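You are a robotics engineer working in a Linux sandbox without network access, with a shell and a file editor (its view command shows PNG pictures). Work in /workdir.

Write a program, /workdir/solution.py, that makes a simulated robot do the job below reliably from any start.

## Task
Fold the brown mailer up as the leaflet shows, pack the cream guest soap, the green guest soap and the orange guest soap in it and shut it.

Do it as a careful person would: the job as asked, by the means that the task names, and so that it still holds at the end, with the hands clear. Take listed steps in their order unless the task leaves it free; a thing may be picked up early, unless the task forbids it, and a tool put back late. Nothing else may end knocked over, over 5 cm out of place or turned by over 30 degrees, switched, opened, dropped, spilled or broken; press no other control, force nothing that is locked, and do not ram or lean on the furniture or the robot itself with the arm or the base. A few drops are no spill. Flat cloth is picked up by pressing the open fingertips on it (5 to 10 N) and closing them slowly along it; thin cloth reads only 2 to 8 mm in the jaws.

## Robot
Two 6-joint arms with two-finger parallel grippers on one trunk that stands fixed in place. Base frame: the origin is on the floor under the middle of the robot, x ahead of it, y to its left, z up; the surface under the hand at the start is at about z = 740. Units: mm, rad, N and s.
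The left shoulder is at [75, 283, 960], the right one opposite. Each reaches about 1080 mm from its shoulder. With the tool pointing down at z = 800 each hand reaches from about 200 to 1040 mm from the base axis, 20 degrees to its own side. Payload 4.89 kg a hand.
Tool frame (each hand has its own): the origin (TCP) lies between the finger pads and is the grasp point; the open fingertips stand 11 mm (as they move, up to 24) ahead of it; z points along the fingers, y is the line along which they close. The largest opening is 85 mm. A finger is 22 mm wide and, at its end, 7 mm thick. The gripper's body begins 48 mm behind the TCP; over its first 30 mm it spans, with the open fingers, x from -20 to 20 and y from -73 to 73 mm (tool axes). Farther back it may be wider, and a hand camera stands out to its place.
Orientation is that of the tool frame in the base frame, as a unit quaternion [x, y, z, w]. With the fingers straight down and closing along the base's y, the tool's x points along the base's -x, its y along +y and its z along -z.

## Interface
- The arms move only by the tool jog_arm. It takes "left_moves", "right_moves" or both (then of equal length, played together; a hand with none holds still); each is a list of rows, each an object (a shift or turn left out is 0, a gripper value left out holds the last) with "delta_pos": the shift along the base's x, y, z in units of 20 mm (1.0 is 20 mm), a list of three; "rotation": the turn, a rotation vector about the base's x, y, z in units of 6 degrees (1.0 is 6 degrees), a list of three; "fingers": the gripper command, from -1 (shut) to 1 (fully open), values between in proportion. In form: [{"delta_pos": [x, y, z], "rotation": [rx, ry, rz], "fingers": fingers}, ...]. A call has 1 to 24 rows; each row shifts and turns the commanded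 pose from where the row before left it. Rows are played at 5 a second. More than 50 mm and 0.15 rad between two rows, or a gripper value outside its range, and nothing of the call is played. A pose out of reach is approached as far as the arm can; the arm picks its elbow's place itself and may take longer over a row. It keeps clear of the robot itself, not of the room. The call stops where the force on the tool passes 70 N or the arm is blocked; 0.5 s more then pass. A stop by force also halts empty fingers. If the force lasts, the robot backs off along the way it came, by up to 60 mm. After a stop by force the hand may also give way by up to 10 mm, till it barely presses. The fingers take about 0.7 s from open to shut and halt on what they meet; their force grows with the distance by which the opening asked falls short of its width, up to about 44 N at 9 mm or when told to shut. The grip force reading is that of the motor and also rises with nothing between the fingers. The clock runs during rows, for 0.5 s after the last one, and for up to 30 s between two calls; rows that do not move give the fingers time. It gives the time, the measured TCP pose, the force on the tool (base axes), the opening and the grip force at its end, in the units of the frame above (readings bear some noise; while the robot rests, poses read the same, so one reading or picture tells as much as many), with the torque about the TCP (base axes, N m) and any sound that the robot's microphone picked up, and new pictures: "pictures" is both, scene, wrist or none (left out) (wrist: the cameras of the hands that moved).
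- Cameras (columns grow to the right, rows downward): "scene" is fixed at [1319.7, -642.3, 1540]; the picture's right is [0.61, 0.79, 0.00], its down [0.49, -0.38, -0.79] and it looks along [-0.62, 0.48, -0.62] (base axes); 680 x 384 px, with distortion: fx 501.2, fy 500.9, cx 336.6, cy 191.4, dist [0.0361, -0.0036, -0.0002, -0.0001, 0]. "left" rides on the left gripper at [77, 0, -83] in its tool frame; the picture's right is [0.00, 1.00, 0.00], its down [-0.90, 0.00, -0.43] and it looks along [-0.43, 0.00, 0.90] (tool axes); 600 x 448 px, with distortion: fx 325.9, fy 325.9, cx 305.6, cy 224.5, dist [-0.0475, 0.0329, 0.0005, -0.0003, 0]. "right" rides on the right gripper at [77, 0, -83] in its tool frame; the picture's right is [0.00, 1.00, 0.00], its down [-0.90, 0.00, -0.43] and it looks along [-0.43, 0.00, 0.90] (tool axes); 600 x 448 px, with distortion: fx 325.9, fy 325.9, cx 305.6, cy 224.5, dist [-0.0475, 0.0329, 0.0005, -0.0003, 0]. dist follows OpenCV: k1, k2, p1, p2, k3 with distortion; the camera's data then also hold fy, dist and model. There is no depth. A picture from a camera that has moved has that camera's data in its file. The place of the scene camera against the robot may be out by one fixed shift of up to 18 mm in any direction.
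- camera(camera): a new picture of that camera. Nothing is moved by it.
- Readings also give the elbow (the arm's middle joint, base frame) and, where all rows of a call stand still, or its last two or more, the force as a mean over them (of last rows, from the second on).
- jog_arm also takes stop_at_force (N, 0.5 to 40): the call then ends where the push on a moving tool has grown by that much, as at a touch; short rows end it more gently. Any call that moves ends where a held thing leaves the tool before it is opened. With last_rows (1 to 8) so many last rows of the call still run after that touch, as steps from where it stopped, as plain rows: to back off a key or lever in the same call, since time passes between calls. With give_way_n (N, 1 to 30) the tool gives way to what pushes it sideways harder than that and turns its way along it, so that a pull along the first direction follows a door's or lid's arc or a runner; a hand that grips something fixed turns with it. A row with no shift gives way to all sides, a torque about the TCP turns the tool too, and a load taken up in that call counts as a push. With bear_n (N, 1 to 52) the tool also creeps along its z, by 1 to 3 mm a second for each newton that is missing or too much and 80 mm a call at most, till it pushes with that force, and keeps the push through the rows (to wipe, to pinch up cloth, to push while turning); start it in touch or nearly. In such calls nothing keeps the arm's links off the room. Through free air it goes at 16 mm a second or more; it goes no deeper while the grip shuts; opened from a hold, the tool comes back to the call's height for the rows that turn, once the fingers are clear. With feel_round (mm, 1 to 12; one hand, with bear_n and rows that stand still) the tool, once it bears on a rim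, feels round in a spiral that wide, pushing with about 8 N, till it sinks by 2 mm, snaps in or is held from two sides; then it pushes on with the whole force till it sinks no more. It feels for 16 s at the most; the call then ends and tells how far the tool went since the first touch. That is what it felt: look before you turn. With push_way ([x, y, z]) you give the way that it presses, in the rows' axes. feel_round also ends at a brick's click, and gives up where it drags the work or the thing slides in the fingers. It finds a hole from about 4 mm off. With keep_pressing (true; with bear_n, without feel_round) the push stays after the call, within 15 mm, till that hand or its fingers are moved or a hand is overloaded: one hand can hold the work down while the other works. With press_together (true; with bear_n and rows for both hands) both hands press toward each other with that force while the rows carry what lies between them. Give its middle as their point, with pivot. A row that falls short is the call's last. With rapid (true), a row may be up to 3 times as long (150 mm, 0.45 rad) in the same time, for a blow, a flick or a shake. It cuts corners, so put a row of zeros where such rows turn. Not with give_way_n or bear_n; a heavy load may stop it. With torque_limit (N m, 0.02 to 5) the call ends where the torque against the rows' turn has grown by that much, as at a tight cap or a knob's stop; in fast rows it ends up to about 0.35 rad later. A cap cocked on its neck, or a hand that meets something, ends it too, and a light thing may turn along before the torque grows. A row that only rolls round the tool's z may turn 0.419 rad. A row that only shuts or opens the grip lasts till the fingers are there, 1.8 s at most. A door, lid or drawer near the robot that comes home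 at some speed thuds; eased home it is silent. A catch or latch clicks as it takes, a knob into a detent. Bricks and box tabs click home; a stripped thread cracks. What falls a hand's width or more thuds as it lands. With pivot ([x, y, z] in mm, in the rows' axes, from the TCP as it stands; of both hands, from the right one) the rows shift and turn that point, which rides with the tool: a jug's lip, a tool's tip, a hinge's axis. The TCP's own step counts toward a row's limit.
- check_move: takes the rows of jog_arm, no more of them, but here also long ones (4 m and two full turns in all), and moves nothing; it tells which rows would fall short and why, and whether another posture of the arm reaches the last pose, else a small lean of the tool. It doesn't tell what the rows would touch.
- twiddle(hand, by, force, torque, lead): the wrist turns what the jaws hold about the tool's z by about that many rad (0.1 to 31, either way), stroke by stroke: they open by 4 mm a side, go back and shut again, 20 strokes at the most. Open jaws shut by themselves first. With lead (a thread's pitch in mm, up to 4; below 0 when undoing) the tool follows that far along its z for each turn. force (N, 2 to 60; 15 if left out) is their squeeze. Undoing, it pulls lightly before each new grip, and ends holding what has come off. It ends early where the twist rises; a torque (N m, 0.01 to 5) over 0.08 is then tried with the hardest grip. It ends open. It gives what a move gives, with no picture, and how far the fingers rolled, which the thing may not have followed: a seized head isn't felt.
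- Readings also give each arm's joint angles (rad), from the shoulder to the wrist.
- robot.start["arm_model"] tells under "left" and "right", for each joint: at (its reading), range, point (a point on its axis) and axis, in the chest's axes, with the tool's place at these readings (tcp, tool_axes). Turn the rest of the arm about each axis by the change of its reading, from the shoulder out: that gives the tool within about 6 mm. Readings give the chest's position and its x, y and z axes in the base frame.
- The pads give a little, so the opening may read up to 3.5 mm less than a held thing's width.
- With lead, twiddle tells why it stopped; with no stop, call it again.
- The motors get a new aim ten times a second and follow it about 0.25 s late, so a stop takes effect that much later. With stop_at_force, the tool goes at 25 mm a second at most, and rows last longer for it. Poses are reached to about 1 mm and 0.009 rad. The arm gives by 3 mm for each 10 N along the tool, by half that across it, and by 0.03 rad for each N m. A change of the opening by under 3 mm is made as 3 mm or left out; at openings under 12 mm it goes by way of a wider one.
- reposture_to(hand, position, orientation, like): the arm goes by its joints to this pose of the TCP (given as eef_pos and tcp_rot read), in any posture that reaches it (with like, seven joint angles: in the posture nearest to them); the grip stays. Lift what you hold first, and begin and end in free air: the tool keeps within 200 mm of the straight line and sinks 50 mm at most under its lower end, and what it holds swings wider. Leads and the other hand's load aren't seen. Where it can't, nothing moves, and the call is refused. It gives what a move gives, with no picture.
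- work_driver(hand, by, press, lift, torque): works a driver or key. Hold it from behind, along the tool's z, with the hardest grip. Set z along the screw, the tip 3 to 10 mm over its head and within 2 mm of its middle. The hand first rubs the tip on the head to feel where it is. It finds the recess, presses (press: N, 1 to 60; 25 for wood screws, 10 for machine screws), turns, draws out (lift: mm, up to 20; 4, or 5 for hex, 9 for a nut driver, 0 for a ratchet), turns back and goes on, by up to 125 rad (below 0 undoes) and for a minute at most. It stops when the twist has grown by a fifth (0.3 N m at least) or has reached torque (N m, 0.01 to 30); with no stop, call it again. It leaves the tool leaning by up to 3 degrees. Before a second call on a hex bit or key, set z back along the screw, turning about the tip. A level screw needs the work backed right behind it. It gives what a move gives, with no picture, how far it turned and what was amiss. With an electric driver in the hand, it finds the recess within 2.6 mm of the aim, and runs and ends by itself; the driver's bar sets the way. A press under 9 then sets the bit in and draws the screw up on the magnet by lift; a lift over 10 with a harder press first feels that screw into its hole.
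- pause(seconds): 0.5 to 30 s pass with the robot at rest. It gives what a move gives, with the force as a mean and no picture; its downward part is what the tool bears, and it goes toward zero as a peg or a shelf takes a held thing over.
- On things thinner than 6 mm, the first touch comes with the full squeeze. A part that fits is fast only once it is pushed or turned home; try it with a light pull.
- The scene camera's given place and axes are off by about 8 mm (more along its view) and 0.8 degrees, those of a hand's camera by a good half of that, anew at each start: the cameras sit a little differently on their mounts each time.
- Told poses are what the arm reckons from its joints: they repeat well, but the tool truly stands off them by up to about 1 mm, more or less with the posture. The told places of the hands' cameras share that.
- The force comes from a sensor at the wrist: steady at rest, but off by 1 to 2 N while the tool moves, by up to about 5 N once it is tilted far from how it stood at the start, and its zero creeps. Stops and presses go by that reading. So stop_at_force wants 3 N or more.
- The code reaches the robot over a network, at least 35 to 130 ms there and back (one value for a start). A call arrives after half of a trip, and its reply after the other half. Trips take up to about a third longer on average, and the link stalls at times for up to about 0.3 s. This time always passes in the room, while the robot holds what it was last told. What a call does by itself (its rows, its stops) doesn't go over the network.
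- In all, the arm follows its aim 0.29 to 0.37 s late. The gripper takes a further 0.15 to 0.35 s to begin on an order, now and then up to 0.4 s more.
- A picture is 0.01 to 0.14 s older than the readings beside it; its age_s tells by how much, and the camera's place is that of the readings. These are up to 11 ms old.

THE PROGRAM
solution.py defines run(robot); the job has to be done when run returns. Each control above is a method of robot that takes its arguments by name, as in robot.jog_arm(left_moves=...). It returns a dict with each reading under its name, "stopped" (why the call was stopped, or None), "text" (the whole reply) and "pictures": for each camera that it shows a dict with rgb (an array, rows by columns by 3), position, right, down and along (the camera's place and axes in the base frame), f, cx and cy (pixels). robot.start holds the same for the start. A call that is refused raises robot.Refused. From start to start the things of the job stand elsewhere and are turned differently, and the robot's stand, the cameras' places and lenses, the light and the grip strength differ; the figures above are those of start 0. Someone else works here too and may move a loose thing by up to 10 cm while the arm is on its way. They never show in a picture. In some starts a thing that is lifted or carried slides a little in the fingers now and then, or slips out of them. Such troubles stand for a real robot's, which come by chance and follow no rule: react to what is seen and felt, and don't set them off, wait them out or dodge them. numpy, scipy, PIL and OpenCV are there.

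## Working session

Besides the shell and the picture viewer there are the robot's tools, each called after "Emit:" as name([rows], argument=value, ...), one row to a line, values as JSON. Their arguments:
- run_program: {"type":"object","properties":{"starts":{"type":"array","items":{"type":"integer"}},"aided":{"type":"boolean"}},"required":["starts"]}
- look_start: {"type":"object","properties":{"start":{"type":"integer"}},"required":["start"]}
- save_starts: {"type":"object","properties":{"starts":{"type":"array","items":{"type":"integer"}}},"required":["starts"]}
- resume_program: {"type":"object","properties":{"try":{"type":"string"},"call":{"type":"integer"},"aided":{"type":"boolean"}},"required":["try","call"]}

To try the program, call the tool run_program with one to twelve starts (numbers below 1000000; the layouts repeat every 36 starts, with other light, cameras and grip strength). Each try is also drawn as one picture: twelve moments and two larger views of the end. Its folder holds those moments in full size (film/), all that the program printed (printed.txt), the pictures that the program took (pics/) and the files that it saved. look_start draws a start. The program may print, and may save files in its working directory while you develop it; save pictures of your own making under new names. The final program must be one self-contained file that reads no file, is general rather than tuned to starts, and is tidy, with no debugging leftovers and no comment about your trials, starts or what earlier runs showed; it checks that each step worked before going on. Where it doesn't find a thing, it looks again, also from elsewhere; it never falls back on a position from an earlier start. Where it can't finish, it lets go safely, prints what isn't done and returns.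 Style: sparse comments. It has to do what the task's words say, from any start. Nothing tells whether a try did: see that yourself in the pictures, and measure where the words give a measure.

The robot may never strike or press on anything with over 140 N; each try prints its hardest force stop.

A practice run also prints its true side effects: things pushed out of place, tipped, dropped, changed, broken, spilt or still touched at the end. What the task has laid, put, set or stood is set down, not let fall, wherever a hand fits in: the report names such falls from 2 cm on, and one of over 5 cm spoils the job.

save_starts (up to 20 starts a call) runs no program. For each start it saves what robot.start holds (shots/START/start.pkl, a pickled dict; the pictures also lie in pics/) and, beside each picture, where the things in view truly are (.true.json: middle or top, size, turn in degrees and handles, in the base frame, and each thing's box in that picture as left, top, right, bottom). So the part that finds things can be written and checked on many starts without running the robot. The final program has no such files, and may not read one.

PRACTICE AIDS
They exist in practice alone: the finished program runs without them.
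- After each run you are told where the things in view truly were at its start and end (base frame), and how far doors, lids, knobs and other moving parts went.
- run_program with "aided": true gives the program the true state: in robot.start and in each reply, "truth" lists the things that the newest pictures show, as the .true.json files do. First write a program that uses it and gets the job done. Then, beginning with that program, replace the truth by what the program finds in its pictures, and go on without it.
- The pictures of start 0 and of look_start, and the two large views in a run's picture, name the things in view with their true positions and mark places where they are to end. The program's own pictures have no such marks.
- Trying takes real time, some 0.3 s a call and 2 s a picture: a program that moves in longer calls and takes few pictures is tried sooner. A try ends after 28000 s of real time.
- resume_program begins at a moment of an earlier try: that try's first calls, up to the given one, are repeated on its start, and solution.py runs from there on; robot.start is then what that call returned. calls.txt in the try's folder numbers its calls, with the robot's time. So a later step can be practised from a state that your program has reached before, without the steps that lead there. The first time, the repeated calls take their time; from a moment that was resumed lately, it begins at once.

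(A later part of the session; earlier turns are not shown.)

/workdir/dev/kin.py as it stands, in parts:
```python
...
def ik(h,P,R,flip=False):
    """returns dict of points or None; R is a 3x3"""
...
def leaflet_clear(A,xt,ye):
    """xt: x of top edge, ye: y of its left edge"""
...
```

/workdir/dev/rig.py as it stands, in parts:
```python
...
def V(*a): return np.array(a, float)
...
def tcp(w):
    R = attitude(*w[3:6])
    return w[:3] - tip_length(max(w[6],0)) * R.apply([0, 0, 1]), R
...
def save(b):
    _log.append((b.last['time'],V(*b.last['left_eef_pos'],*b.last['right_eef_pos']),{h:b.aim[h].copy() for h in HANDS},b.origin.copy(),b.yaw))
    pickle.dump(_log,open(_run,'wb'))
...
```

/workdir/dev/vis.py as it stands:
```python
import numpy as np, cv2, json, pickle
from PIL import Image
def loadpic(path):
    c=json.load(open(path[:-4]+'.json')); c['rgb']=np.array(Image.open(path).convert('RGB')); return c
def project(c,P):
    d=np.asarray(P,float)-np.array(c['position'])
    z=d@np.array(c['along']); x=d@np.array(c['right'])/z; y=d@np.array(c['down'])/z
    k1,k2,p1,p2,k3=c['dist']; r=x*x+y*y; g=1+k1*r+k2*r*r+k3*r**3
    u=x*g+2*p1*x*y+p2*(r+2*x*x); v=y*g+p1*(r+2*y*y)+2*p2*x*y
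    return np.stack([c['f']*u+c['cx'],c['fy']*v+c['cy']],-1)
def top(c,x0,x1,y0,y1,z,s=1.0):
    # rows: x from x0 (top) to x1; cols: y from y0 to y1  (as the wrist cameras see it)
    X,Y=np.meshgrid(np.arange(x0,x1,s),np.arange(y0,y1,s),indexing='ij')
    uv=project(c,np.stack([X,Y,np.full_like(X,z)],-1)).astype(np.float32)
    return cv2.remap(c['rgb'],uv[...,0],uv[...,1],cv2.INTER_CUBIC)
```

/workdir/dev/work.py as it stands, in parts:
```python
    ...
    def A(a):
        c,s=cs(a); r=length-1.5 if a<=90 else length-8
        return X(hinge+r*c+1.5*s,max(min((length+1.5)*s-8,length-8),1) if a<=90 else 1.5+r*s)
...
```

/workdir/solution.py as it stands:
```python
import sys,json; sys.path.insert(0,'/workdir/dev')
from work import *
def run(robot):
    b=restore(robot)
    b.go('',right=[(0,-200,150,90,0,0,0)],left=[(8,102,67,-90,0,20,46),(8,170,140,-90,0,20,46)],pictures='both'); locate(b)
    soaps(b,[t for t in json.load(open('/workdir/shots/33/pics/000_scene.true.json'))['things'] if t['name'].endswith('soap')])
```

View /workdir/v/all.png

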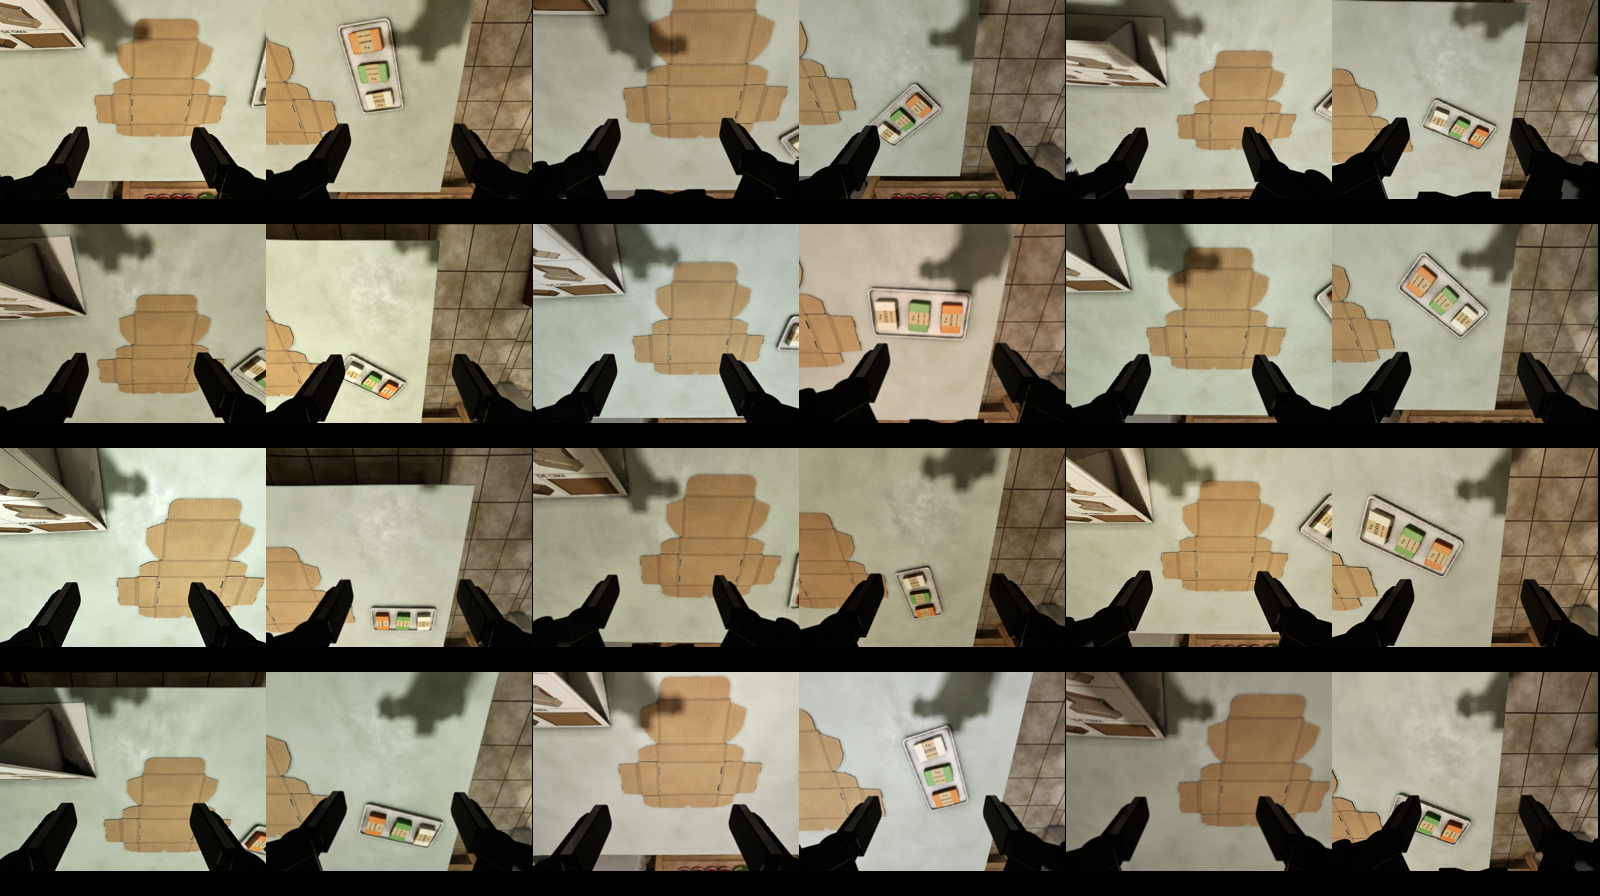

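```bash
cd /workdir; cat > /tmp/t.py <<'EOF'
import sys; sys.path.insert(0,'/workdir/dev')
from vis import *
from scipy.spatial.transform import Rotation as Rot
np.set_printoptions(precision=2,suppress=True,linewidth=170)
out=[]
for s in range(36):
    d=pickle.load(open(f'shots/{s}/start.pkl','rb'))
    for h in ('left','right'):
        c=d['pictures'][h]; R=Rot.from_quat(d[h+'_tcp_rot']).inv()
        out.append([*R.apply(np.array(c['position'])-d[h+'_eef_pos']),*R.apply(c['along']),*R.apply(c['right']),c['f'],c['cx'],c['cy'],*c['rgb'].shape[:2]])
out=np.array(out); print(out.min(0)); print(out.max(0)); print(out[:8])
S=[0,2,4,5,8,14,26,30]
im=Image.new('RGB',(1600,840))
for i,s in enumerate(S):
    d=pickle.load(open(f'shots/{s}/start.pkl','rb'))
    a=top(d['pictures']['right'],250,1090,-650,150,740,2)
    im.paste(Image.fromarray(a),((i%4)*400,(i//4)*420))
im.save('v/all.png')
EOF
python3 /tmp/t.py
```

```text
[ 75.7   -1.46 -83.4   -0.43  -0.     0.9   -0.     1.    -0.   325.9  305.6  224.5  448.   600.  ]
[ 80.1    1.25 -80.4   -0.43   0.     0.9    0.     1.     0.   325.9  305.6  224.5  448.   600.  ]
[[ 77.2   -0.17 -83.    -0.43   0.     0.9    0.     1.    -0.   325.9  305.6  224.5  448.   600.  ]
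 [ 77.8    1.1  -82.2   -0.43   0.     0.9   -0.     1.    -0.   325.9  305.6  224.5  448.   600.  ]
 [ 77.5    0.04 -83.    -0.43  -0.     0.9    0.     1.     0.   325.9  305.6  224.5  448.   600.  ]
 [ 80.1    1.1  -80.8   -0.43  -0.     0.9   -0.     1.    -0.   325.9  305.6  224.5  448.   600.  ]
 [ 76.47   0.58 -82.95  -0.43   0.     0.9    0.     1.    -0.   325.9  305.6  224.5  448.   600.  ]
 [ 75.7    0.   -82.1   -0.43   0.     0.9    0.     1.    -0.   325.9  305.6  224.5  448.   600.  ]
 [ 77.4    0.2  -83.2   -0.43  -0.     0.9    0.     1.     0.   325.9  305.6  224.5  448.   600.  ]
 [ 76.6    1.2  -82.    -0.43  -0.     0.9   -0.     1.     0.   325.9  305.6  224.5  448.   600.  ]]
```

View /workdir/v/all.png

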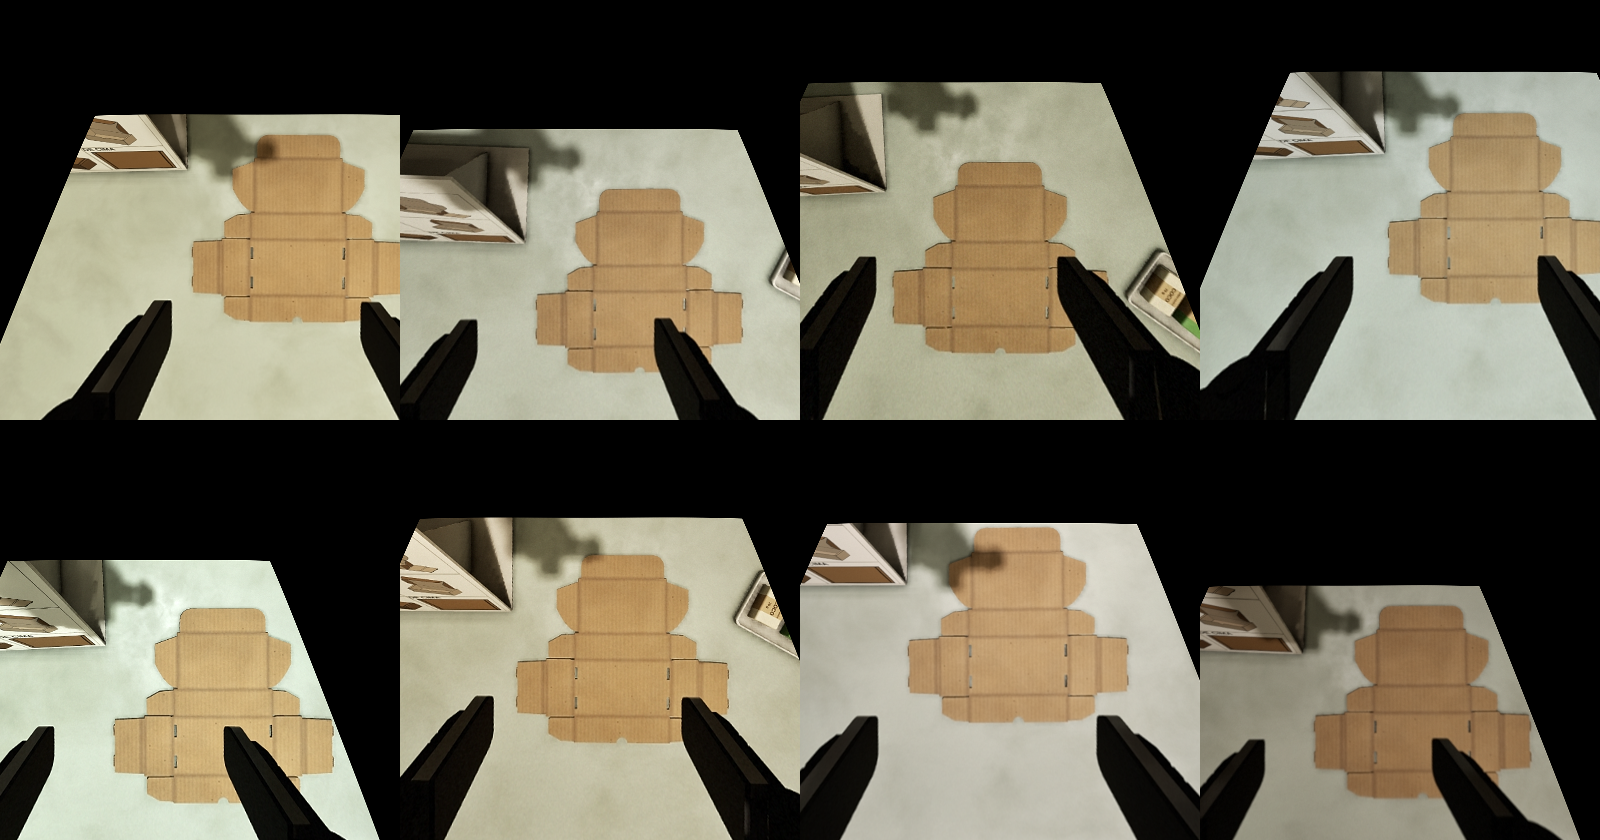

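```bash
cd /workdir; cat > /tmp/t.py <<'EOF'
import sys; sys.path.insert(0,'/workdir/dev')
from vis import *
import model as M
np.set_printoptions(precision=0,suppress=True,linewidth=170)
L=pickle.load(open('dev/layouts.pkl','rb'))
im=Image.new('RGB',(1620,840))
for s in range(36):
    d=pickle.load(open(f'shots/{s}/start.pkl','rb')); m=L[s]['m']
    c=d['pictures']['right']
    x0,y0=m[0]-380,m[1]-480
    a=top(c,x0,x0+280,y0,y0+360,740,2)
    v=top({**c,'rgb':np.full_like(c['rgb'],255)},x0,x0+280,y0,y0+360,740,2)[...,0]
    v=cv2.erode((v>250).astype(np.uint8),np.ones((5,5)))
    g=np.log(a.mean(2)+10).astype(np.float32)
    e=np.abs(cv2.GaussianBlur(g,(0,0),0.7)-cv2.GaussianBlur(g,(0,0),1.6))>0.03
    e&=v>0; e[:,160:]=0
    n,lab,st,_=cv2.connectedComponentsWithStats(cv2.dilate(e.astype(np.uint8),np.ones((3,3))))
    k=1+st[1:,4].argmax() if n>1 else 0
    P=np.argwhere((lab==k)&e)*2+[x0,y0]
    if len(P):
        L[s]['leaf']=P.max(0); print(s,m,P.max(0)-m,end=' | ' if s%3<2 else '\n')
    a[(lab==k)&e]=(255,0,0)
    im.paste(Image.fromarray(a),((s%9)*180,(s//9)*145))
pickle.dump(L,open('dev/layouts.pkl','wb'))
im.crop((0,0,1620,580)).save('v/all.png')
EOF
python3 /tmp/t.py
```

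```text
0 [790. -60.] [-124. -162.] | 1 [740. -60.] [-102. -162.] | 2 [ 890. -160.] [-150. -212.]
3 [790. -60.] [-104. -178.] | 4 [ 840. -260.] [-174. -170.] | 5 [740. -60.] [-168. -162.]
6 [ 790. -210.] [-102. -162.] | 7 [ 790. -110.] [-102. -162.] | 8 [ 890. -210.] [-174. -162.]
9 [ 740. -110.] [-142. -162.] | 10 [ 740. -110.] [-102. -162.] | 11 [ 790. -160.] [-152. -162.]
12 [ 840. -260.] [-102. -214.] | 13 [ 740. -110.] [-102. -162.] | 14 [ 790. -210.] [-154. -162.]
15 [ 840. -110.] [-204. -224.] | 16 [ 790. -210.] [-102. -192.] | 17 [ 790. -210.] [-102. -210.]
18 [ 790. -210.] [-102. -162.] | 19 [ 840. -110.] [-194. -218.] | 20 [ 890. -210.] [-102. -222.]
21 [ 790. -110.] [-102. -184.] | 22 [740. -60.] [-132. -162.] | 23 [ 840. -110.] [-102. -162.]
24 [ 790. -110.] [-102. -222.] | 25 [ 740. -110.] [-102. -162.] | 26 [ 743. -217.] [-102. -162.]
27 [790. -60.] [-102. -182.] | 28 [ 790. -260.] [-102. -162.] | 29 [790. -60.] [-150. -162.]
30 [ 890. -210.] [-170. -162.] | 31 [ 840. -110.] [-102. -162.] | 32 [ 840. -210.] [-146. -206.]
33 [ 892. -267.] [-140. -212.] | 34 [ 890. -110.] [-146. -224.] | 35 [790. -60.] [-130. -170.]
```

View /workdir/v/all.png

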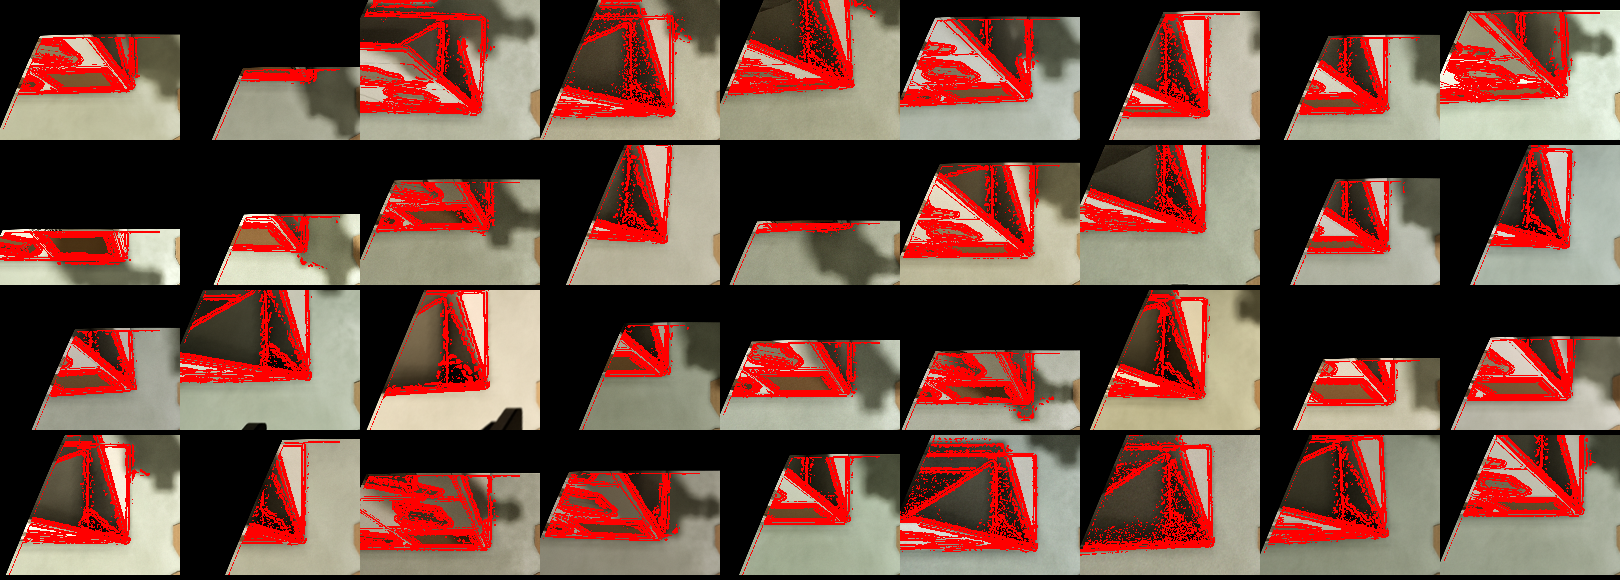

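```bash
cd /workdir; cat > /tmp/t.py <<'EOF'
import sys; sys.path.insert(0,'/workdir/dev')
from work import *
import kin
K={'sidelift':(0,-229,0,90,0,0,0),'bear0':(-92,-178,26,150,0,-34,0),'fear0':(92,-174,24,150,0,-10,0),'bear1':(-27,-62,11,150,20,-5,0),
'chain':(0,-178,0,90,0,-20,76),'wing0':(-80,-111,92,150,0,-32,0),'wing1':(-32,-64,92,150,26,-14,0),'top':(8,-102,55,90,0,-20,46),'front':(129,-25,0,0,0,0,0),'back':(-220,55,20,0,-10,0,0),'pinch':(-218,-20,20,-90,0,0,0),'arc':(10,-20,170,-90,35,0,0),'tuck':(61,0,49,0,20,0,0),'inside':(0,-35,0,90,10,-18,0)}
for m in [(740,-60),(740,-110),(743,-217),(790,-60),(790,-260),(840,-110),(840,-260),(890,-110),(890,-260)]:
    print('mailer',m,'   dy: 0 50 100 150 200 250')
    for dx in (-380,-340,-300,-160,-120,-80,-40,0):
        if m[0]+dx<430: continue
        row=[]
        for dy in (0,50,100,150,200,250):
            o=V(m[0]+dx,m[1]+dy,740); best=(1e9,''); D=0
            for n,w in K.items():
                w=V(*w); w[:3]+=o; P,R=tcp(w); A=kin.ik('right',P,R.as_matrix())
                D=max(D,A['D'])
                c=min(kin.leaflet_clear(A,m[0]+fx-124,m[1]-220) for fx in (-178,))
                best=min(best,(c,n))
            row.append(f"{best[0]:4.0f} {best[1][:5]:5s}{'!' if D>810 else ' '}")
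        print(f'  dx {dx:5d}',*row)
EOF
python3 /tmp/t.py
```

```text
mailer (740, -60)    dy: 0 50 100 150 200 250
  dx  -300  -44 chain   -44 chain   -22 fear0   -12 top     -15 sidel     1 chain 
  dx  -160  -44 bear0   -42 bear0   -44 bear0    -7 wing0   -17 bear0   -31 bear0!
  dx  -120  -42 bear0   -43 bear0   -42 bear0   -39 bear0   -44 bear0!  -32 bear0!
  dx   -80  -43 bear0   -38 bear0   -43 bear0!  -24 bear0!  -15 bear0!   -1 bear0!
  dx   -40   -9 pinch!   -3 bear0!  -13 tuck !    3 tuck !   15 front!   25 bear0!
  dx     0    9 tuck !  -31 tuck !  -19 tuck !  -11 front!    7 front!   26 front!
mailer (740, -110)    dy: 0 50 100 150 200 250
  dx  -300  -44 chain   -44 chain   -24 fear0   -15 fear0     2 sidel    14 chain 
  dx  -160  -43 bear0   -44 bear0   -42 bear0    -8 chain    -7 wing0   -17 bear0 
  dx  -120  -41 bear0   -42 bear0   -41 bear0   -27 bear0   -39 bear0   -40 bear0!
  dx   -80  -43 bear0   -43 bear0   -36 bear0   -25 bear0!  -20 bear0!   -9 bear0!
  dx   -40  -12 bear0    -6 bear0!   -2 bear0!    7 bear0!   13 bear0!   20 bear0!
  dx     0    6 pinch!   21 tuck !   11 tuck !   26 front!   39 front!   45 bear0!
mailer (743, -217)    dy: 0 50 100 150 200 250
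  dx  -300  -44 chain   -44 chain   -15 fear0   -22 fear0     4 fear0    47 fear0 
  dx  -160  -44 chain   -43 chain   -36 chain   -26 chain   -15 chain    11 bear0 
  dx  -120  -30 bear0   -35 bear0   -33 bear0   -23 bear0   -20 bear0   -25 bear0 
  dx   -80  -32 bear0   -37 bear0   -42 bear0   -44 bear0   -36 bear0   -26 bear0!
  dx   -40  -22 bear0   -18 bear0   -13 bear0    -6 bear0!    0 bear0!    9 bear0!
  dx     0    4 pinch    19 bear0!   23 bear0!   26 bear0!   30 bear0!   36 bear0!
mailer (790, -60)    dy: 0 50 100 150 200 250
  dx  -340  -23 fear0   -15 bear1   -22 fear0   -28 fear0   -10 fear0    33 chain 
  dx  -300  -44 chain   -44 chain   -23 fear0    -8 fear0    -8 sidel     6 chain 
  dx  -160  -43 bear0   -43 bear0   -44 bear0    -6 wing0!  -14 bear0!  -26 bear0!
  dx  -120  -43 bear0   -43 bear0   -42 bear0!  -37 bear0!  -44 bear0!  -35 bear0!
  dx   -80  -41 bear0!  -39 bear0!  -43 bear0!  -24 bear0!  -16 bear0!   -9 bear0!
  dx   -40  -23 tuck !  -19 tuck !  -21 front!    2 front!   12 bear0!   16 bear0!
  dx     0  -29 front!  -37 front!  -26 front!   -4 front!    1 wing1!   13 wing1!
mailer (790, -260)    dy: 0 50 100 150 200 250
  dx  -340  -22 fear0    -6 chain    17 chain    21 fear0    27 fear0    55 fear0 
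  dx  -300  -44 chain   -44 chain    -9 fear0   -13 fear0    12 fear0    52 fear0 
  dx  -160  -44 chain   -44 chain   -42 chain   -33 chain   -19 chain    19 chain 
  dx  -120  -29 bear0   -33 bear0   -31 bear0   -19 bear0   -14 bear0   -17 bear0 
  dx   -80  -30 bear0   -35 bear0   -39 bear0   -44 bear0   -41 bear0!  -32 bear0!
  dx   -40  -23 bear0   -20 bear0!  -16 bear0!  -11 bear0!   -6 bear0!    3 bear0!
  dx     0   14 bear0!   16 bear0!   18 bear0!   20 bear0!   22 bear0!   31 bear0!
mailer (840, -110)    dy: 0 50 100 150 200 250
  dx  -380  -36 fear0    10 fear0    28 fear0    12 fear0     8 fear0    37 fear0 
  dx  -340  -22 fear0    -6 chain    -8 fear0   -20 fear0    -9 fear0    36 fear0 
  dx  -300  -44 chain   -44 chain   -24 fear0   -18 fear0     6 fear0    23 chain 
  dx  -160  -43 bear0   -43 bear0   -43 bear0!  -17 chain!  -12 chain!  -12 bear0!
  dx  -120  -44 bear0!  -44 bear0!  -43 bear0!  -27 bear0!  -37 bear0!  -44 bear0!
  dx   -80  -44 bear0!  -40 bear0!  -38 bear0!  -30 bear0!  -24 bear0!  -20 bear0!
  dx   -40  -13 tuck !  -16 front!   -6 bear0!   -2 bear0!    1 bear0!    4 bear0!
  dx     0  -37 front!  -19 front!    5 front!    8 bear1!  -10 fear0!  -14 fear0!
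mailer (840, -260)    dy: 0 50 100 150 200 250
  dx  -380  -36 fear0    11 fear0    47 chain    58 fear0    57 fear0    73 fear0 
  dx  -340  -22 fear0    -6 chain    17 chain    19 fear0    27 fear0    56 fear0 
  dx  -300  -44 chain   -44 chain   -10 fear0   -14 fear0    12 fear0    52 fear0 
  dx  -160  -43 chain   -44 bear0   -40 chain   -33 chain   -19 chain    19 chain!
  dx  -120  -31 bear0   -35 bear0   -33 bear0   -21 bear0!  -16 bear0!  -18 bear0!
  dx   -80  -33 bear0!  -37 bear0!  -41 bear0!  -44 bear0!  -40 bear0!  -32 bear0!
  dx   -40  -22 bear0!  -19 bear0!  -14 bear0!  -11 bear0!   -8 bear0!    3 bear0!
  dx     0   11 bear0!   12 bear0!   14 bear0!   15 bear0!   17 bear0!   25 bear0!
mailer (890, -110)    dy: 0 50 100 150 200 250
  dx  -380  -36 fear0    10 fear0    29 fear0    15 fear0    12 fear0    40 fear0 
  dx  -340  -22 fear0    -6 chain    -7 fear0   -18 fear0    -7 fear0    36 fear0 
  dx  -300  -44 chain   -44 chain   -24 fear0   -19 fear0     5 fear0    27 chain!
  dx  -160  -44 bear0!  -42 bear0!  -43 bear0!  -22 chain!  -19 chain!  -10 bear0!
  dx  -120  -43 bear0!  -43 bear0!  -44 bear0!  -27 bear0!  -36 bear0!  -44 bear0!
  dx   -80  -44 bear0!  -39 bear0!  -39 bear0!  -33 bear0!  -28 bear0!  -26 bear0!
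  dx   -40  -36 front!  -11 bear0!  -10 bear0!   -8 bear0!  -30 fear0!   -5 bear0!
  dx     0  -38 fear0!  -40 fear0!  -41 fear0!  -41 fear0!  -37 fear0!   -9 fear0!
mailer (890, -260)    dy: 0 50 100 150 200 250
  dx  -380  -36 fear0    11 fear0    47 chain    57 fear0    57 fear0    75 fear0 
  dx  -340  -22 fear0    -6 chain    17 chain    18 fear0    27 fear0    57 fear0 
  dx  -300  -44 chain   -44 chain   -11 fear0   -15 fear0    12 fear0    53 fear0 
  dx  -160  -43 chain   -43 chain   -38 chain   -36 chain!  -19 chain!   19 chain!
  dx  -120  -33 bear0!  -37 bear0!  -33 bear0!  -22 bear0!  -17 bear0!  -18 bear0!
  dx   -80  -34 bear0!  -38 bear0!  -42 bear0!  -44 bear0!  -39 bear0!  -32 bear0!
  dx   -40  -21 bear0!  -17 bear0!  -14 bear0!  -13 bear0!  -11 bear0!   -0 bear0!
  dx     0  -35 fear0!  -22 fear0!  -21 fear0!   -0 fear0!   10 bear0!   18 bear0!
```

```bash
cd /workdir; python3 - <<'EOF'
import pickle
d=pickle.load(open('shots/0/start.pkl','rb'))
for h in ('left','right'):
    m=d['arm_model'][h]
    print(h,type(m)); 
    for k,v in m.items():
        if isinstance(v,list) and isinstance(v[0],dict):
            for j in v: print('  ',j)
        else: print('  ',k,v)
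EOF
```

```text
left <class 'dict'>
   at [-0.1117, 0.19932, 0.0, 1.65318, 1.85249, 1.56975, -0.11118]
   range [[-2.96706, 2.96706], [-1.65806, 1.95477], [0.0, 0.0], [0.03491, 2.86234], [-1.15192, 4.76475], [-2.96706, 2.96706], [-3.05433, 3.05433]]
   point [[60.0, 420.0, 0.0], [75.4, 282.9, 0.0], [75.4, 282.9, 0.0], [144.4, 422.4, 416.6], [518.6, 464.4, 307.6], [532.8, 338.2, 307.6], [632.2, 349.2, 207.6]]
   axis [[0.0, 0.0, -1.0], [-0.1114, 0.9938, 0.0], [0.0, 0.0, 0.0], [-0.1114, 0.9938, 0.0], [0.1114, -0.9938, 0.0], [0.9938, 0.1114, 0.0001], [-0.0002, 0.001, 1.0]]
   slides [False, False, False, False, False, False, False]
   tcp [632.2, 349.1, 65.6]
   tool_axes [[-1.0, -0.0005, -0.0002], [-0.0005, 1.0, -0.001], [0.0002, -0.001, -1.0]]
right <class 'dict'>
   at [0.25045, 0.31119, 0.0, 1.38509, 1.69594, 1.57097, 0.2508]
   range [[-2.96706, 2.96706], [-1.65806, 1.95477], [0.0, 0.0], [0.03491, 2.86234], [-1.15192, 4.76475], [-2.96706, 2.96706], [-3.05433, 3.05433]]
   point [[60.0, -420.0, 0.0], [25.8, -286.3, 0.0], [25.8, -286.3, 0.0], [184.3, -381.0, 404.6], [561.1, -284.6, 355.5], [529.6, -161.6, 355.5], [626.5, -136.8, 255.5]]
   axis [[0.0, 0.0, 1.0], [-0.2478, 0.9688, 0.0], [0.0, 0.0, 0.0], [-0.2478, 0.9688, 0.0], [0.2478, -0.9688, 0.0], [-0.9688, -0.2478, 0.0003], [-0.0003, -0.0002, -1.0]]
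   slides [False, False, False, False, False, False, False]
   tcp [626.5, -136.8, 113.5]
   tool_axes [[-1.0, 0.0003, 0.0003], [0.0003, 1.0, -0.0002], [-0.0003, -0.0002, -1.0]]
```

View /workdir/shots/10/pics/000_scene.png

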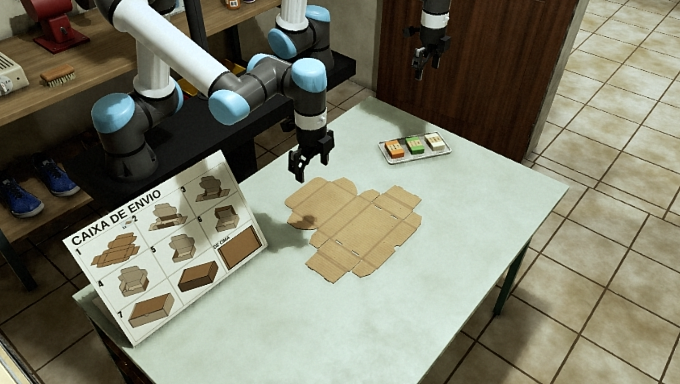

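```bash
cd /workdir
cat > /tmp/t.py <<'EOF'
import sys; sys.path.insert(0,'/workdir/dev')
from vis import *
np.set_printoptions(precision=0,suppress=True,linewidth=170)
L=pickle.load(open('dev/layouts.pkl','rb'))
im=Image.new('RGB',(1620,580))
for s in range(36):
    d=pickle.load(open(f'shots/{s}/start.pkl','rb')); m=L[s]['m']
    c=d['pictures']['right']
    x0,y0=m[0]-380,m[1]-480
    g=np.log(c['rgb'].mean(2)+25).astype(np.float32)
    e=np.abs(cv2.GaussianBlur(g,(0,0),0.8)-cv2.GaussianBlur(g,(0,0),1.6))
    a=top(c,x0,x0+280,y0,y0+360,740,2)
    e=top({**c,'rgb':e},x0,x0+280,y0,y0+360,740,2)>0.035
    e[:,150:]=0
    n,lab,st,_=cv2.connectedComponentsWithStats(cv2.dilate(e.astype(np.uint8),np.ones((3,3))))
    k=1+st[1:,4].argmax() if n>1 else 0
    P=np.argwhere((lab==k)&e)*2+[x0,y0]
    if len(P):
        cor=P[(P@[1,1]).argmax()]
        t=L[s]['tray']; ca,sa=np.cos(L[s]['a']),np.sin(L[s]['a'])
        C=np.array([t+i*60*np.array([ca,sa])+j*115*np.array([-sa,ca]) for i in (-1,1) for j in (-1,1)]); L[s]['C']=C
        L[s]['leaf']=cor; print(s,m,cor-m,C.min(0)-m,end=' | ' if s%3<2 else '\n')
    a[(lab==k)&e]=(255,0,0)
    im.paste(Image.fromarray(a),((s%9)*180,(s//9)*145))
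pickle.dump(L,open('dev/layouts.pkl','wb'))
im.save('v/all.png')
EOF
python3 /tmp/t.py
```

```text
0 [790. -60.] [-208. -212.] [-261.  264.] | 1 [740. -60.] [-222. -218.] [-43. 236.] | 2 [ 890. -160.] [-156. -240.] [-179.  260.]
3 [790. -60.] [-152. -216.] [-115.  246.] | 4 [ 840. -260.] [-210. -216.] [-100.  239.] | 5 [740. -60.] [-190. -218.] [-121.  259.]
6 [ 790. -210.] [-154. -224.] [-40. 266.] | 7 [ 790. -110.] [-164. -228.] [-237.  262.] | 8 [ 890. -210.] [-192. -228.] [-38. 278.]
9 [ 740. -110.] [-154. -228.] [-22. 242.] | 10 [ 740. -110.] [-170. -236.] [-222.  273.] | 11 [ 790. -160.] [-214. -224.] [-92. 251.]
12 [ 840. -260.] [-190. -228.] [-152.  304.] | 13 [ 740. -110.] [-228. -218.] [-102.  278.] | 14 [ 790. -210.] [-164. -214.] [-240.  215.]
15 [ 840. -110.] [-210. -232.] [-32. 293.] | 16 [ 790. -210.] [-174. -224.] [-141.  217.] | 17 [ 790. -210.] [-180. -224.] [-237.  248.]
18 [ 790. -210.] [-188. -210.] [-149.  293.] | 19 [ 840. -110.] [-206. -220.] [-34. 262.] | 20 [ 890. -210.] [-190. -224.] [-239.  279.]
21 [ 790. -110.] [-214. -226.] [-199.  276.] | 22 [740. -60.] [-174. -222.] [-103.  250.] | 23 [ 840. -110.] [-156. -222.] [-42. 213.]
24 [ 790. -110.] [-168. -234.] [-95. 269.] | 25 [ 740. -110.] [-158. -214.] [-226.  256.] | 26 [ 743. -217.] [-168. -220.] [-234.  287.]
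27 [790. -60.] [-168. -224.] [-191.  240.] | 28 [ 790. -260.] [-174. -230.] [-94. 327.] | 29 [790. -60.] [-158. -222.] [-189.  230.]
30 [ 890. -210.] [-180. -232.] [-126.  238.] | 31 [ 840. -110.] [-212. -222.] [-231.  279.] | 32 [ 840. -210.] [-154. -208.] [-203.  287.]
33 [ 892. -267.] [-162. -216.] [-133.  316.] | 34 [ 890. -110.] [-182. -226.] [-74. 265.] | 35 [790. -60.] [-222. -200.] [-46. 194.]
```

```bash
mkdir -p /workdir/dev/src; cd /workdir
cat > dev/src/a_head.py <<'EOF'
"""Fold the mailer, pack the three soaps and shut it.

Box frame: origin on the table under the middle of the mailer's floor, x toward its front wall, y to the left.
A waypoint is (x, y, z of the fingertips, yaw, lean toward x, lean toward y, opening) in mm and degrees;
at yaw 0 the jaws close along y and the camera rides on the -x side.
Hand moves are written for the left side of the box and mirrored for the right.
"""
import cv2
import numpy as np
from scipy import ndimage
from scipy.optimize import least_squares
from scipy.spatial import cKDTree
from scipy.spatial.transform import Rotation

LEFT, RIGHT = 1, -1
NAME = {LEFT: 'left', RIGHT: 'right'}
TABLE = 740.0


class Trouble(Exception):
    """The job cannot go on."""


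def vec(*values):
    return np.array(values, float)


def cos_sin(degrees):
    return np.cos(np.radians(degrees)), np.sin(np.radians(degrees))


def placed(points, place):
    """Box-frame points in the base frame; place is (x, y, yaw)."""
    c, s = cos_sin(place[2])
    return np.asarray(points, float) @ vec([c, s, 0], [-s, c, 0], [0, 0, 1]) + [place[0], place[1], TABLE]


EOF
cat > dev/src/b_model.py <<'EOF'
# ---------------------------------------------------------------- the mailer

CARD = 3.0


def make_panels():
    """name: (parent, point on the crease, folding axis, outline as it lies flat)"""
    def across(half):
        return half + [(x, -y) for x, y in half[::-1]]

    def along(half):
        return half + [(-x, y) for x, y in half[::-1]]

    ear = [(59.5, 95), (108, 95), (106, 120), (92, 146.5), (59.5, 146.5)]
    wing = [(-113, 87), (-116, 95), (-122, 105), (-133, 116), (-146, 124), (-160, 131), (-198, 131), (-212, 87)]
    panels = {
        'floor': (None, None, None, across([(-56.5, 98), (56.5, 98)])),
        'front': ('floor', (56.5, 0), (0, -1, 0), across([(56.5, 95), (108, 95)])),
        'back': ('floor', (-56.5, 0), (0, 1, 0), across([(-109.5, 95), (-56.5, 95)])),
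        'lid': ('back', (-109.5, 0), (0, 1, 0), across([(-218.5, 87), (-109.5, 87)])),
        'flap': ('lid', (-218.5, 0), (0, 1, 0), across([(-265, 64), (-260, 76), (-247, 82), (-218.5, 82)])),
    }
    sides = [
        ('front ear', 'front', 95, ear),
        ('back ear', 'back', 95, [(-x, y) for x, y in ear]),
        ('wing', 'lid', 87, wing),
        ('outer wall', 'floor', 98, along([(58, 98), (58, 151)])),
        ('wall top', 'outer wall', 151, along([(55, 151), (55, 158)])),
        ('inner wall', 'wall top', 158, along([(52, 158), (50, 208)])),
    ]
    for side, word in NAME.items():
        for name, parent, crease, outline in sides:
            panels[f'{word} {name}'] = (parent if parent in panels else f'{word} {parent}', (0, side * crease),
                                        (side, 0, 0), [(x, side * y) for x, y in outline])
    return panels


PANELS = make_panels()


def panel_frames(angles):
    frames = {}
    for name, (parent, crease, axis, _) in PANELS.items():
        if parent is None:
            frames[name] = np.eye(3), np.zeros(3)
            continue
        turn = cv2.Rodrigues(np.radians(angles.get(name, 0.0)) * vec(*axis))[0]
        pivot = vec(*crease, CARD / 2)
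        rotation, shift = frames[parent]
        frames[name] = rotation @ turn, rotation @ (pivot - turn @ pivot) + shift
    return frames


def on_panel(frame, flat, height):
    return np.column_stack([flat, np.full(len(flat), height)]) @ frame[0].T + frame[1]


def rim(outline, spacing):
    """Points along an outline, clear of its corners, and the direction at each."""
    corners = np.array(outline, float)
    points, directions = [], []
    for a, b in zip(corners, np.roll(corners, -1, 0)):
        length = np.linalg.norm(b - a)
        count = max(int(length / spacing), 1)
        points += [a + (b - a) * (i + 0.5) / count for i in range(count)]
        directions += [(b - a) / length] * count
    return np.array(points), np.array(directions)


RIMS = {name: rim(panel[3], 6) for name, panel in PANELS.items()}


EOF
cat > dev/src/c_view.py <<'EOF'
# ---------------------------------------------------------------- pictures

def sample(image, pixels, outside=0.0):
    rows, columns = pixels[..., 1], pixels[..., 0]
    return ndimage.map_coordinates(image, [rows, columns], order=1, cval=outside)


class View:
    """A picture; mount is the camera's offset (mm) and twist (degrees) from its told pose."""

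    def __init__(self, picture, mount):
        self.data, self.mount = picture, mount
        self.position = vec(*picture['position'])
        self.axes = vec(picture['right'], picture['down'], picture['along'])
        self.rgb = cv2.GaussianBlur(np.asarray(picture['rgb'], np.float32), (0, 0), 0.7)
        light = self.rgb.sum(2)
        self.brown = (self.rgb[..., 0] - self.rgb[..., 2]) / (light + 20)
        self.grey = np.log(light / 3 + 20)
        self.lit = (light > 0.16 * np.percentile(light, 90)).astype(np.float32)

    def project(self, points, mount=None):
        mount = self.mount if mount is None else mount
        twist = cv2.Rodrigues(np.radians(mount[3:]))[0]
        local = ((points - self.position) @ self.axes.T - mount[:3]) @ twist
        x, y = (np.clip(local[..., i] / np.maximum(local[..., 2], 1.0), -1.6, 1.6) for i in (0, 1))
        k1, k2, p1, p2, k3 = self.data['dist']
        r = x * x + y * y
        gain = 1 + r * (k1 + r * (k2 + r * k3))
        u = x * gain + 2 * p1 * x * y + p2 * (r + 2 * x * x)
        v = y * gain + 2 * p2 * x * y + p1 * (r + 2 * y * y)
        return np.stack([self.data['f'] * u + self.data['cx'], self.data['fy'] * v + self.data['cy']], -1)

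    def from_above(self, image, xs, ys, height=0.0, outside=0.0):
        x, y = np.meshgrid(xs, ys, indexing='ij')
        return sample(image, self.project(np.stack([x, y, np.full_like(x, TABLE + height)], -1)), outside)


def outline_matches(view, place, angles, reach):
    """Pairs points of the mailer's outline with card-to-table edges found within reach pixels of them."""
    frames = panel_frames(angles)
    cover = np.zeros(view.brown.shape, np.uint8)
    found = []
    for name, panel in PANELS.items():
        def seen(flat, height):
            return view.project(placed(on_panel(frames[name], flat, height), place))
        corners = np.vstack([seen(panel[3], 0), seen(panel[3], CARD)])
        cv2.fillConvexPoly(cover, cv2.convexHull((corners * 16).astype(np.int32)), 1, shift=4)
        flat, direction = RIMS[name]
        low, high = seen(flat, 0), seen(flat, CARD)
        normal = (seen(flat + direction, 0) - low) @ vec([0, 1], [-1, 0])
        normal /= np.linalg.norm(normal, axis=1, keepdims=True) + 1e-9
        normal *= np.sign(((low + high - 2 * corners.mean(0)) * normal).sum(1))[:, None]
        upper = ((high - low) * normal).sum(1) > 0
        found.append((name, np.column_stack([flat, upper * CARD]), np.where(upper[:, None], high, low), normal))
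    cover = cover.astype(np.float32)
    steps = np.arange(-reach - 3, reach + 3.1, 0.5)
    matches = []
    for name, flat, pixels, normal in found:
        free = sum(sample(cover, pixels + d * normal, 1.0) for d in (2, 4, 6)) < 0.5
        line = pixels[:, None] + steps[:, None] * normal[:, None]
        drop = -ndimage.gaussian_filter1d(sample(view.brown, line), 2.0, axis=1, order=1) * 5
        drop *= ndimage.minimum_filter1d(sample(view.lit, line), 13, axis=1)
        best = drop[:, 6:-6].argmax(1) + 6
        before, peak, after = (drop[np.arange(len(best)), best + i] for i in (-1, 0, 1))
        good = free & (peak > 0.03) & (peak >= before) & (peak >= after) & (before * after > 0)
        offset = steps[best] + 0.25 * (after - before) / (2 * peak - before - after + 1e-9)
        edge = pixels + offset[:, None] * normal
        if good.any():
            matches.append((name, flat[good], edge[good], normal[good]))
    return matches


def fit_mailer(views, place, angles, loose=(), calibrate=False, reaches=(16, 10, 5, 3)):
    """Refines the mailer's place, the loose angles and, to calibrate, the camera mount shared by the views.

    Gives the place, the angles and the outline points (box frame) that lie on edges in the pictures.
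    """
    start = vec(*place, *[angles.get(name, 0.0) for name in loose], *(views[0].mount if calibrate else ()))
    spread = vec(30, 30, 8, *[12] * len(loose), *([3, 3, 3, 0.4, 0.4, 0.4] if calibrate else ()))

    def state(x):
        return x[:3], {**angles, **dict(zip(loose, x[3:]))}, x[-6:] if calibrate else None

    def misses(x):
        here, bent, mount = state(x)
        frames = panel_frames(bent)
        points, errors = [np.zeros((0, 3))], [np.zeros(0)]
        for view, matches in zip(views, matched):
            if matches:
                points.append(np.vstack([flat @ frames[name][0].T + frames[name][1] for name, flat, _, _ in matches]))
                edges, normals = (np.vstack([match[i] for match in matches]) for i in (2, 3))
                errors.append(((view.project(placed(points[-1], here), mount) - edges) * normals).sum(1))
        return np.vstack(points), np.concatenate(errors)

    x = start
    for reach in reaches:
        matched = [outline_matches(view, *state(x)[:2], reach) for view in views]
        x = least_squares(lambda x: np.concatenate([misses(x)[1], (x - start) / spread]), x,
                          loss='cauchy', f_scale=reach / 4, x_scale=spread, ftol=1e-5).x
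        if calibrate:
            views[0].mount[:] = x[-6:]
    points, errors = misses(x)
    return *state(x)[:2], points[np.abs(errors) < 1.5]


EOF
cat > /tmp/t.py <<'EOF'
import glob,pickle,json,time
from PIL import Image
for f in sorted(glob.glob('/workdir/dev/src/[abc]_*.py')): exec(open(f).read())
np.set_printoptions(precision=1,suppress=True,linewidth=170)
acc=[];wt=[]
xs=np.arange(-280,125,0.5); ys=np.arange(-225,225,0.5)
for s in range(36):
    d=pickle.load(open(f'shots/{s}/start.pkl','rb'))
    T={t['name']:t for t in json.load(open(f'shots/{s}/pics/000_scene.true.json'))['things']}['brown mailer']
    v=View(d['pictures']['right'],np.zeros(6)); t0=time.time()
    p,a,pts=fit_mailer([v],(*T['centre'][:2],T['yaw']-90),{},calibrate=True)
    if s<8: print(s,p-[*T['centre'][:2],T['yaw']-90],v.mount,len(pts),round(time.time()-t0,2))
    X,Y=np.meshgrid(xs,ys,indexing='ij'); P=placed(np.stack([X,Y,X*0+2],-1),p); uv=v.project(P)
    w=sample(cv2.erode(v.lit,np.ones((9,9))),uv)
    im=np.stack([sample(v.rgb[...,i],uv) for i in range(3)],-1); im*=np.array([200,155,105])/np.median(im[450:650,350:550].reshape(-1,3),0)
    acc.append(im*w[...,None]); wt.append(w)
m=np.clip(sum(acc)/sum(wt)[...,None],0,255).astype(np.uint8); np.save('v/mean.npy',m)
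m=cv2.resize(m,None,fx=2,fy=2,interpolation=cv2.INTER_CUBIC)
for n,p in PANELS.items():
    o=np.array(p[3],float); px=np.stack([(o[:,1]+225)*4+.5,(o[:,0]+280)*4+.5],-1)
    cv2.polylines(m,[(px*16).astype(np.int32)],True,(0,0,255),1,cv2.LINE_AA,4)
Image.fromarray(m[:,800:]).save('v/all.png')
EOF
python3 /tmp/t.py
```

```text
0 [-0.7  2.9 -0.3] [-0.  -0.4  1.  -0.7 -0.2 -0.1] 211 0.12
1 [-12.    0.7   0.5] [-0.   0.4 -7.2 -0.1 -0.4 -0.1] 169 0.1
2 [ 2.8 -5.   0.2] [ 0.   0.3 -8.  -0.4  0.5  0.1] 200 0.1
3 [-2.1  4.8  0.1] [-0.  -0.4  1.   0.   0.1  0.1] 196 0.09
4 [-0.8  6.4  0.1] [-0.1 -0.4  4.3 -0.  -0.2 -0.1] 186 0.11
5 [-1.5 -1.2  0.1] [ 0.  -0.5  1.6  0.3  0.1  0. ] 201 0.08
6 [-2.3 -5.  -0.3] [ 0.  -0.5  2.9  0.7  0.1  0. ] 197 0.09
7 [ 0.6 -1.9 -0.1] [ 0.  -0.4  1.   0.4 -0.7 -0.1] 205 0.1
```

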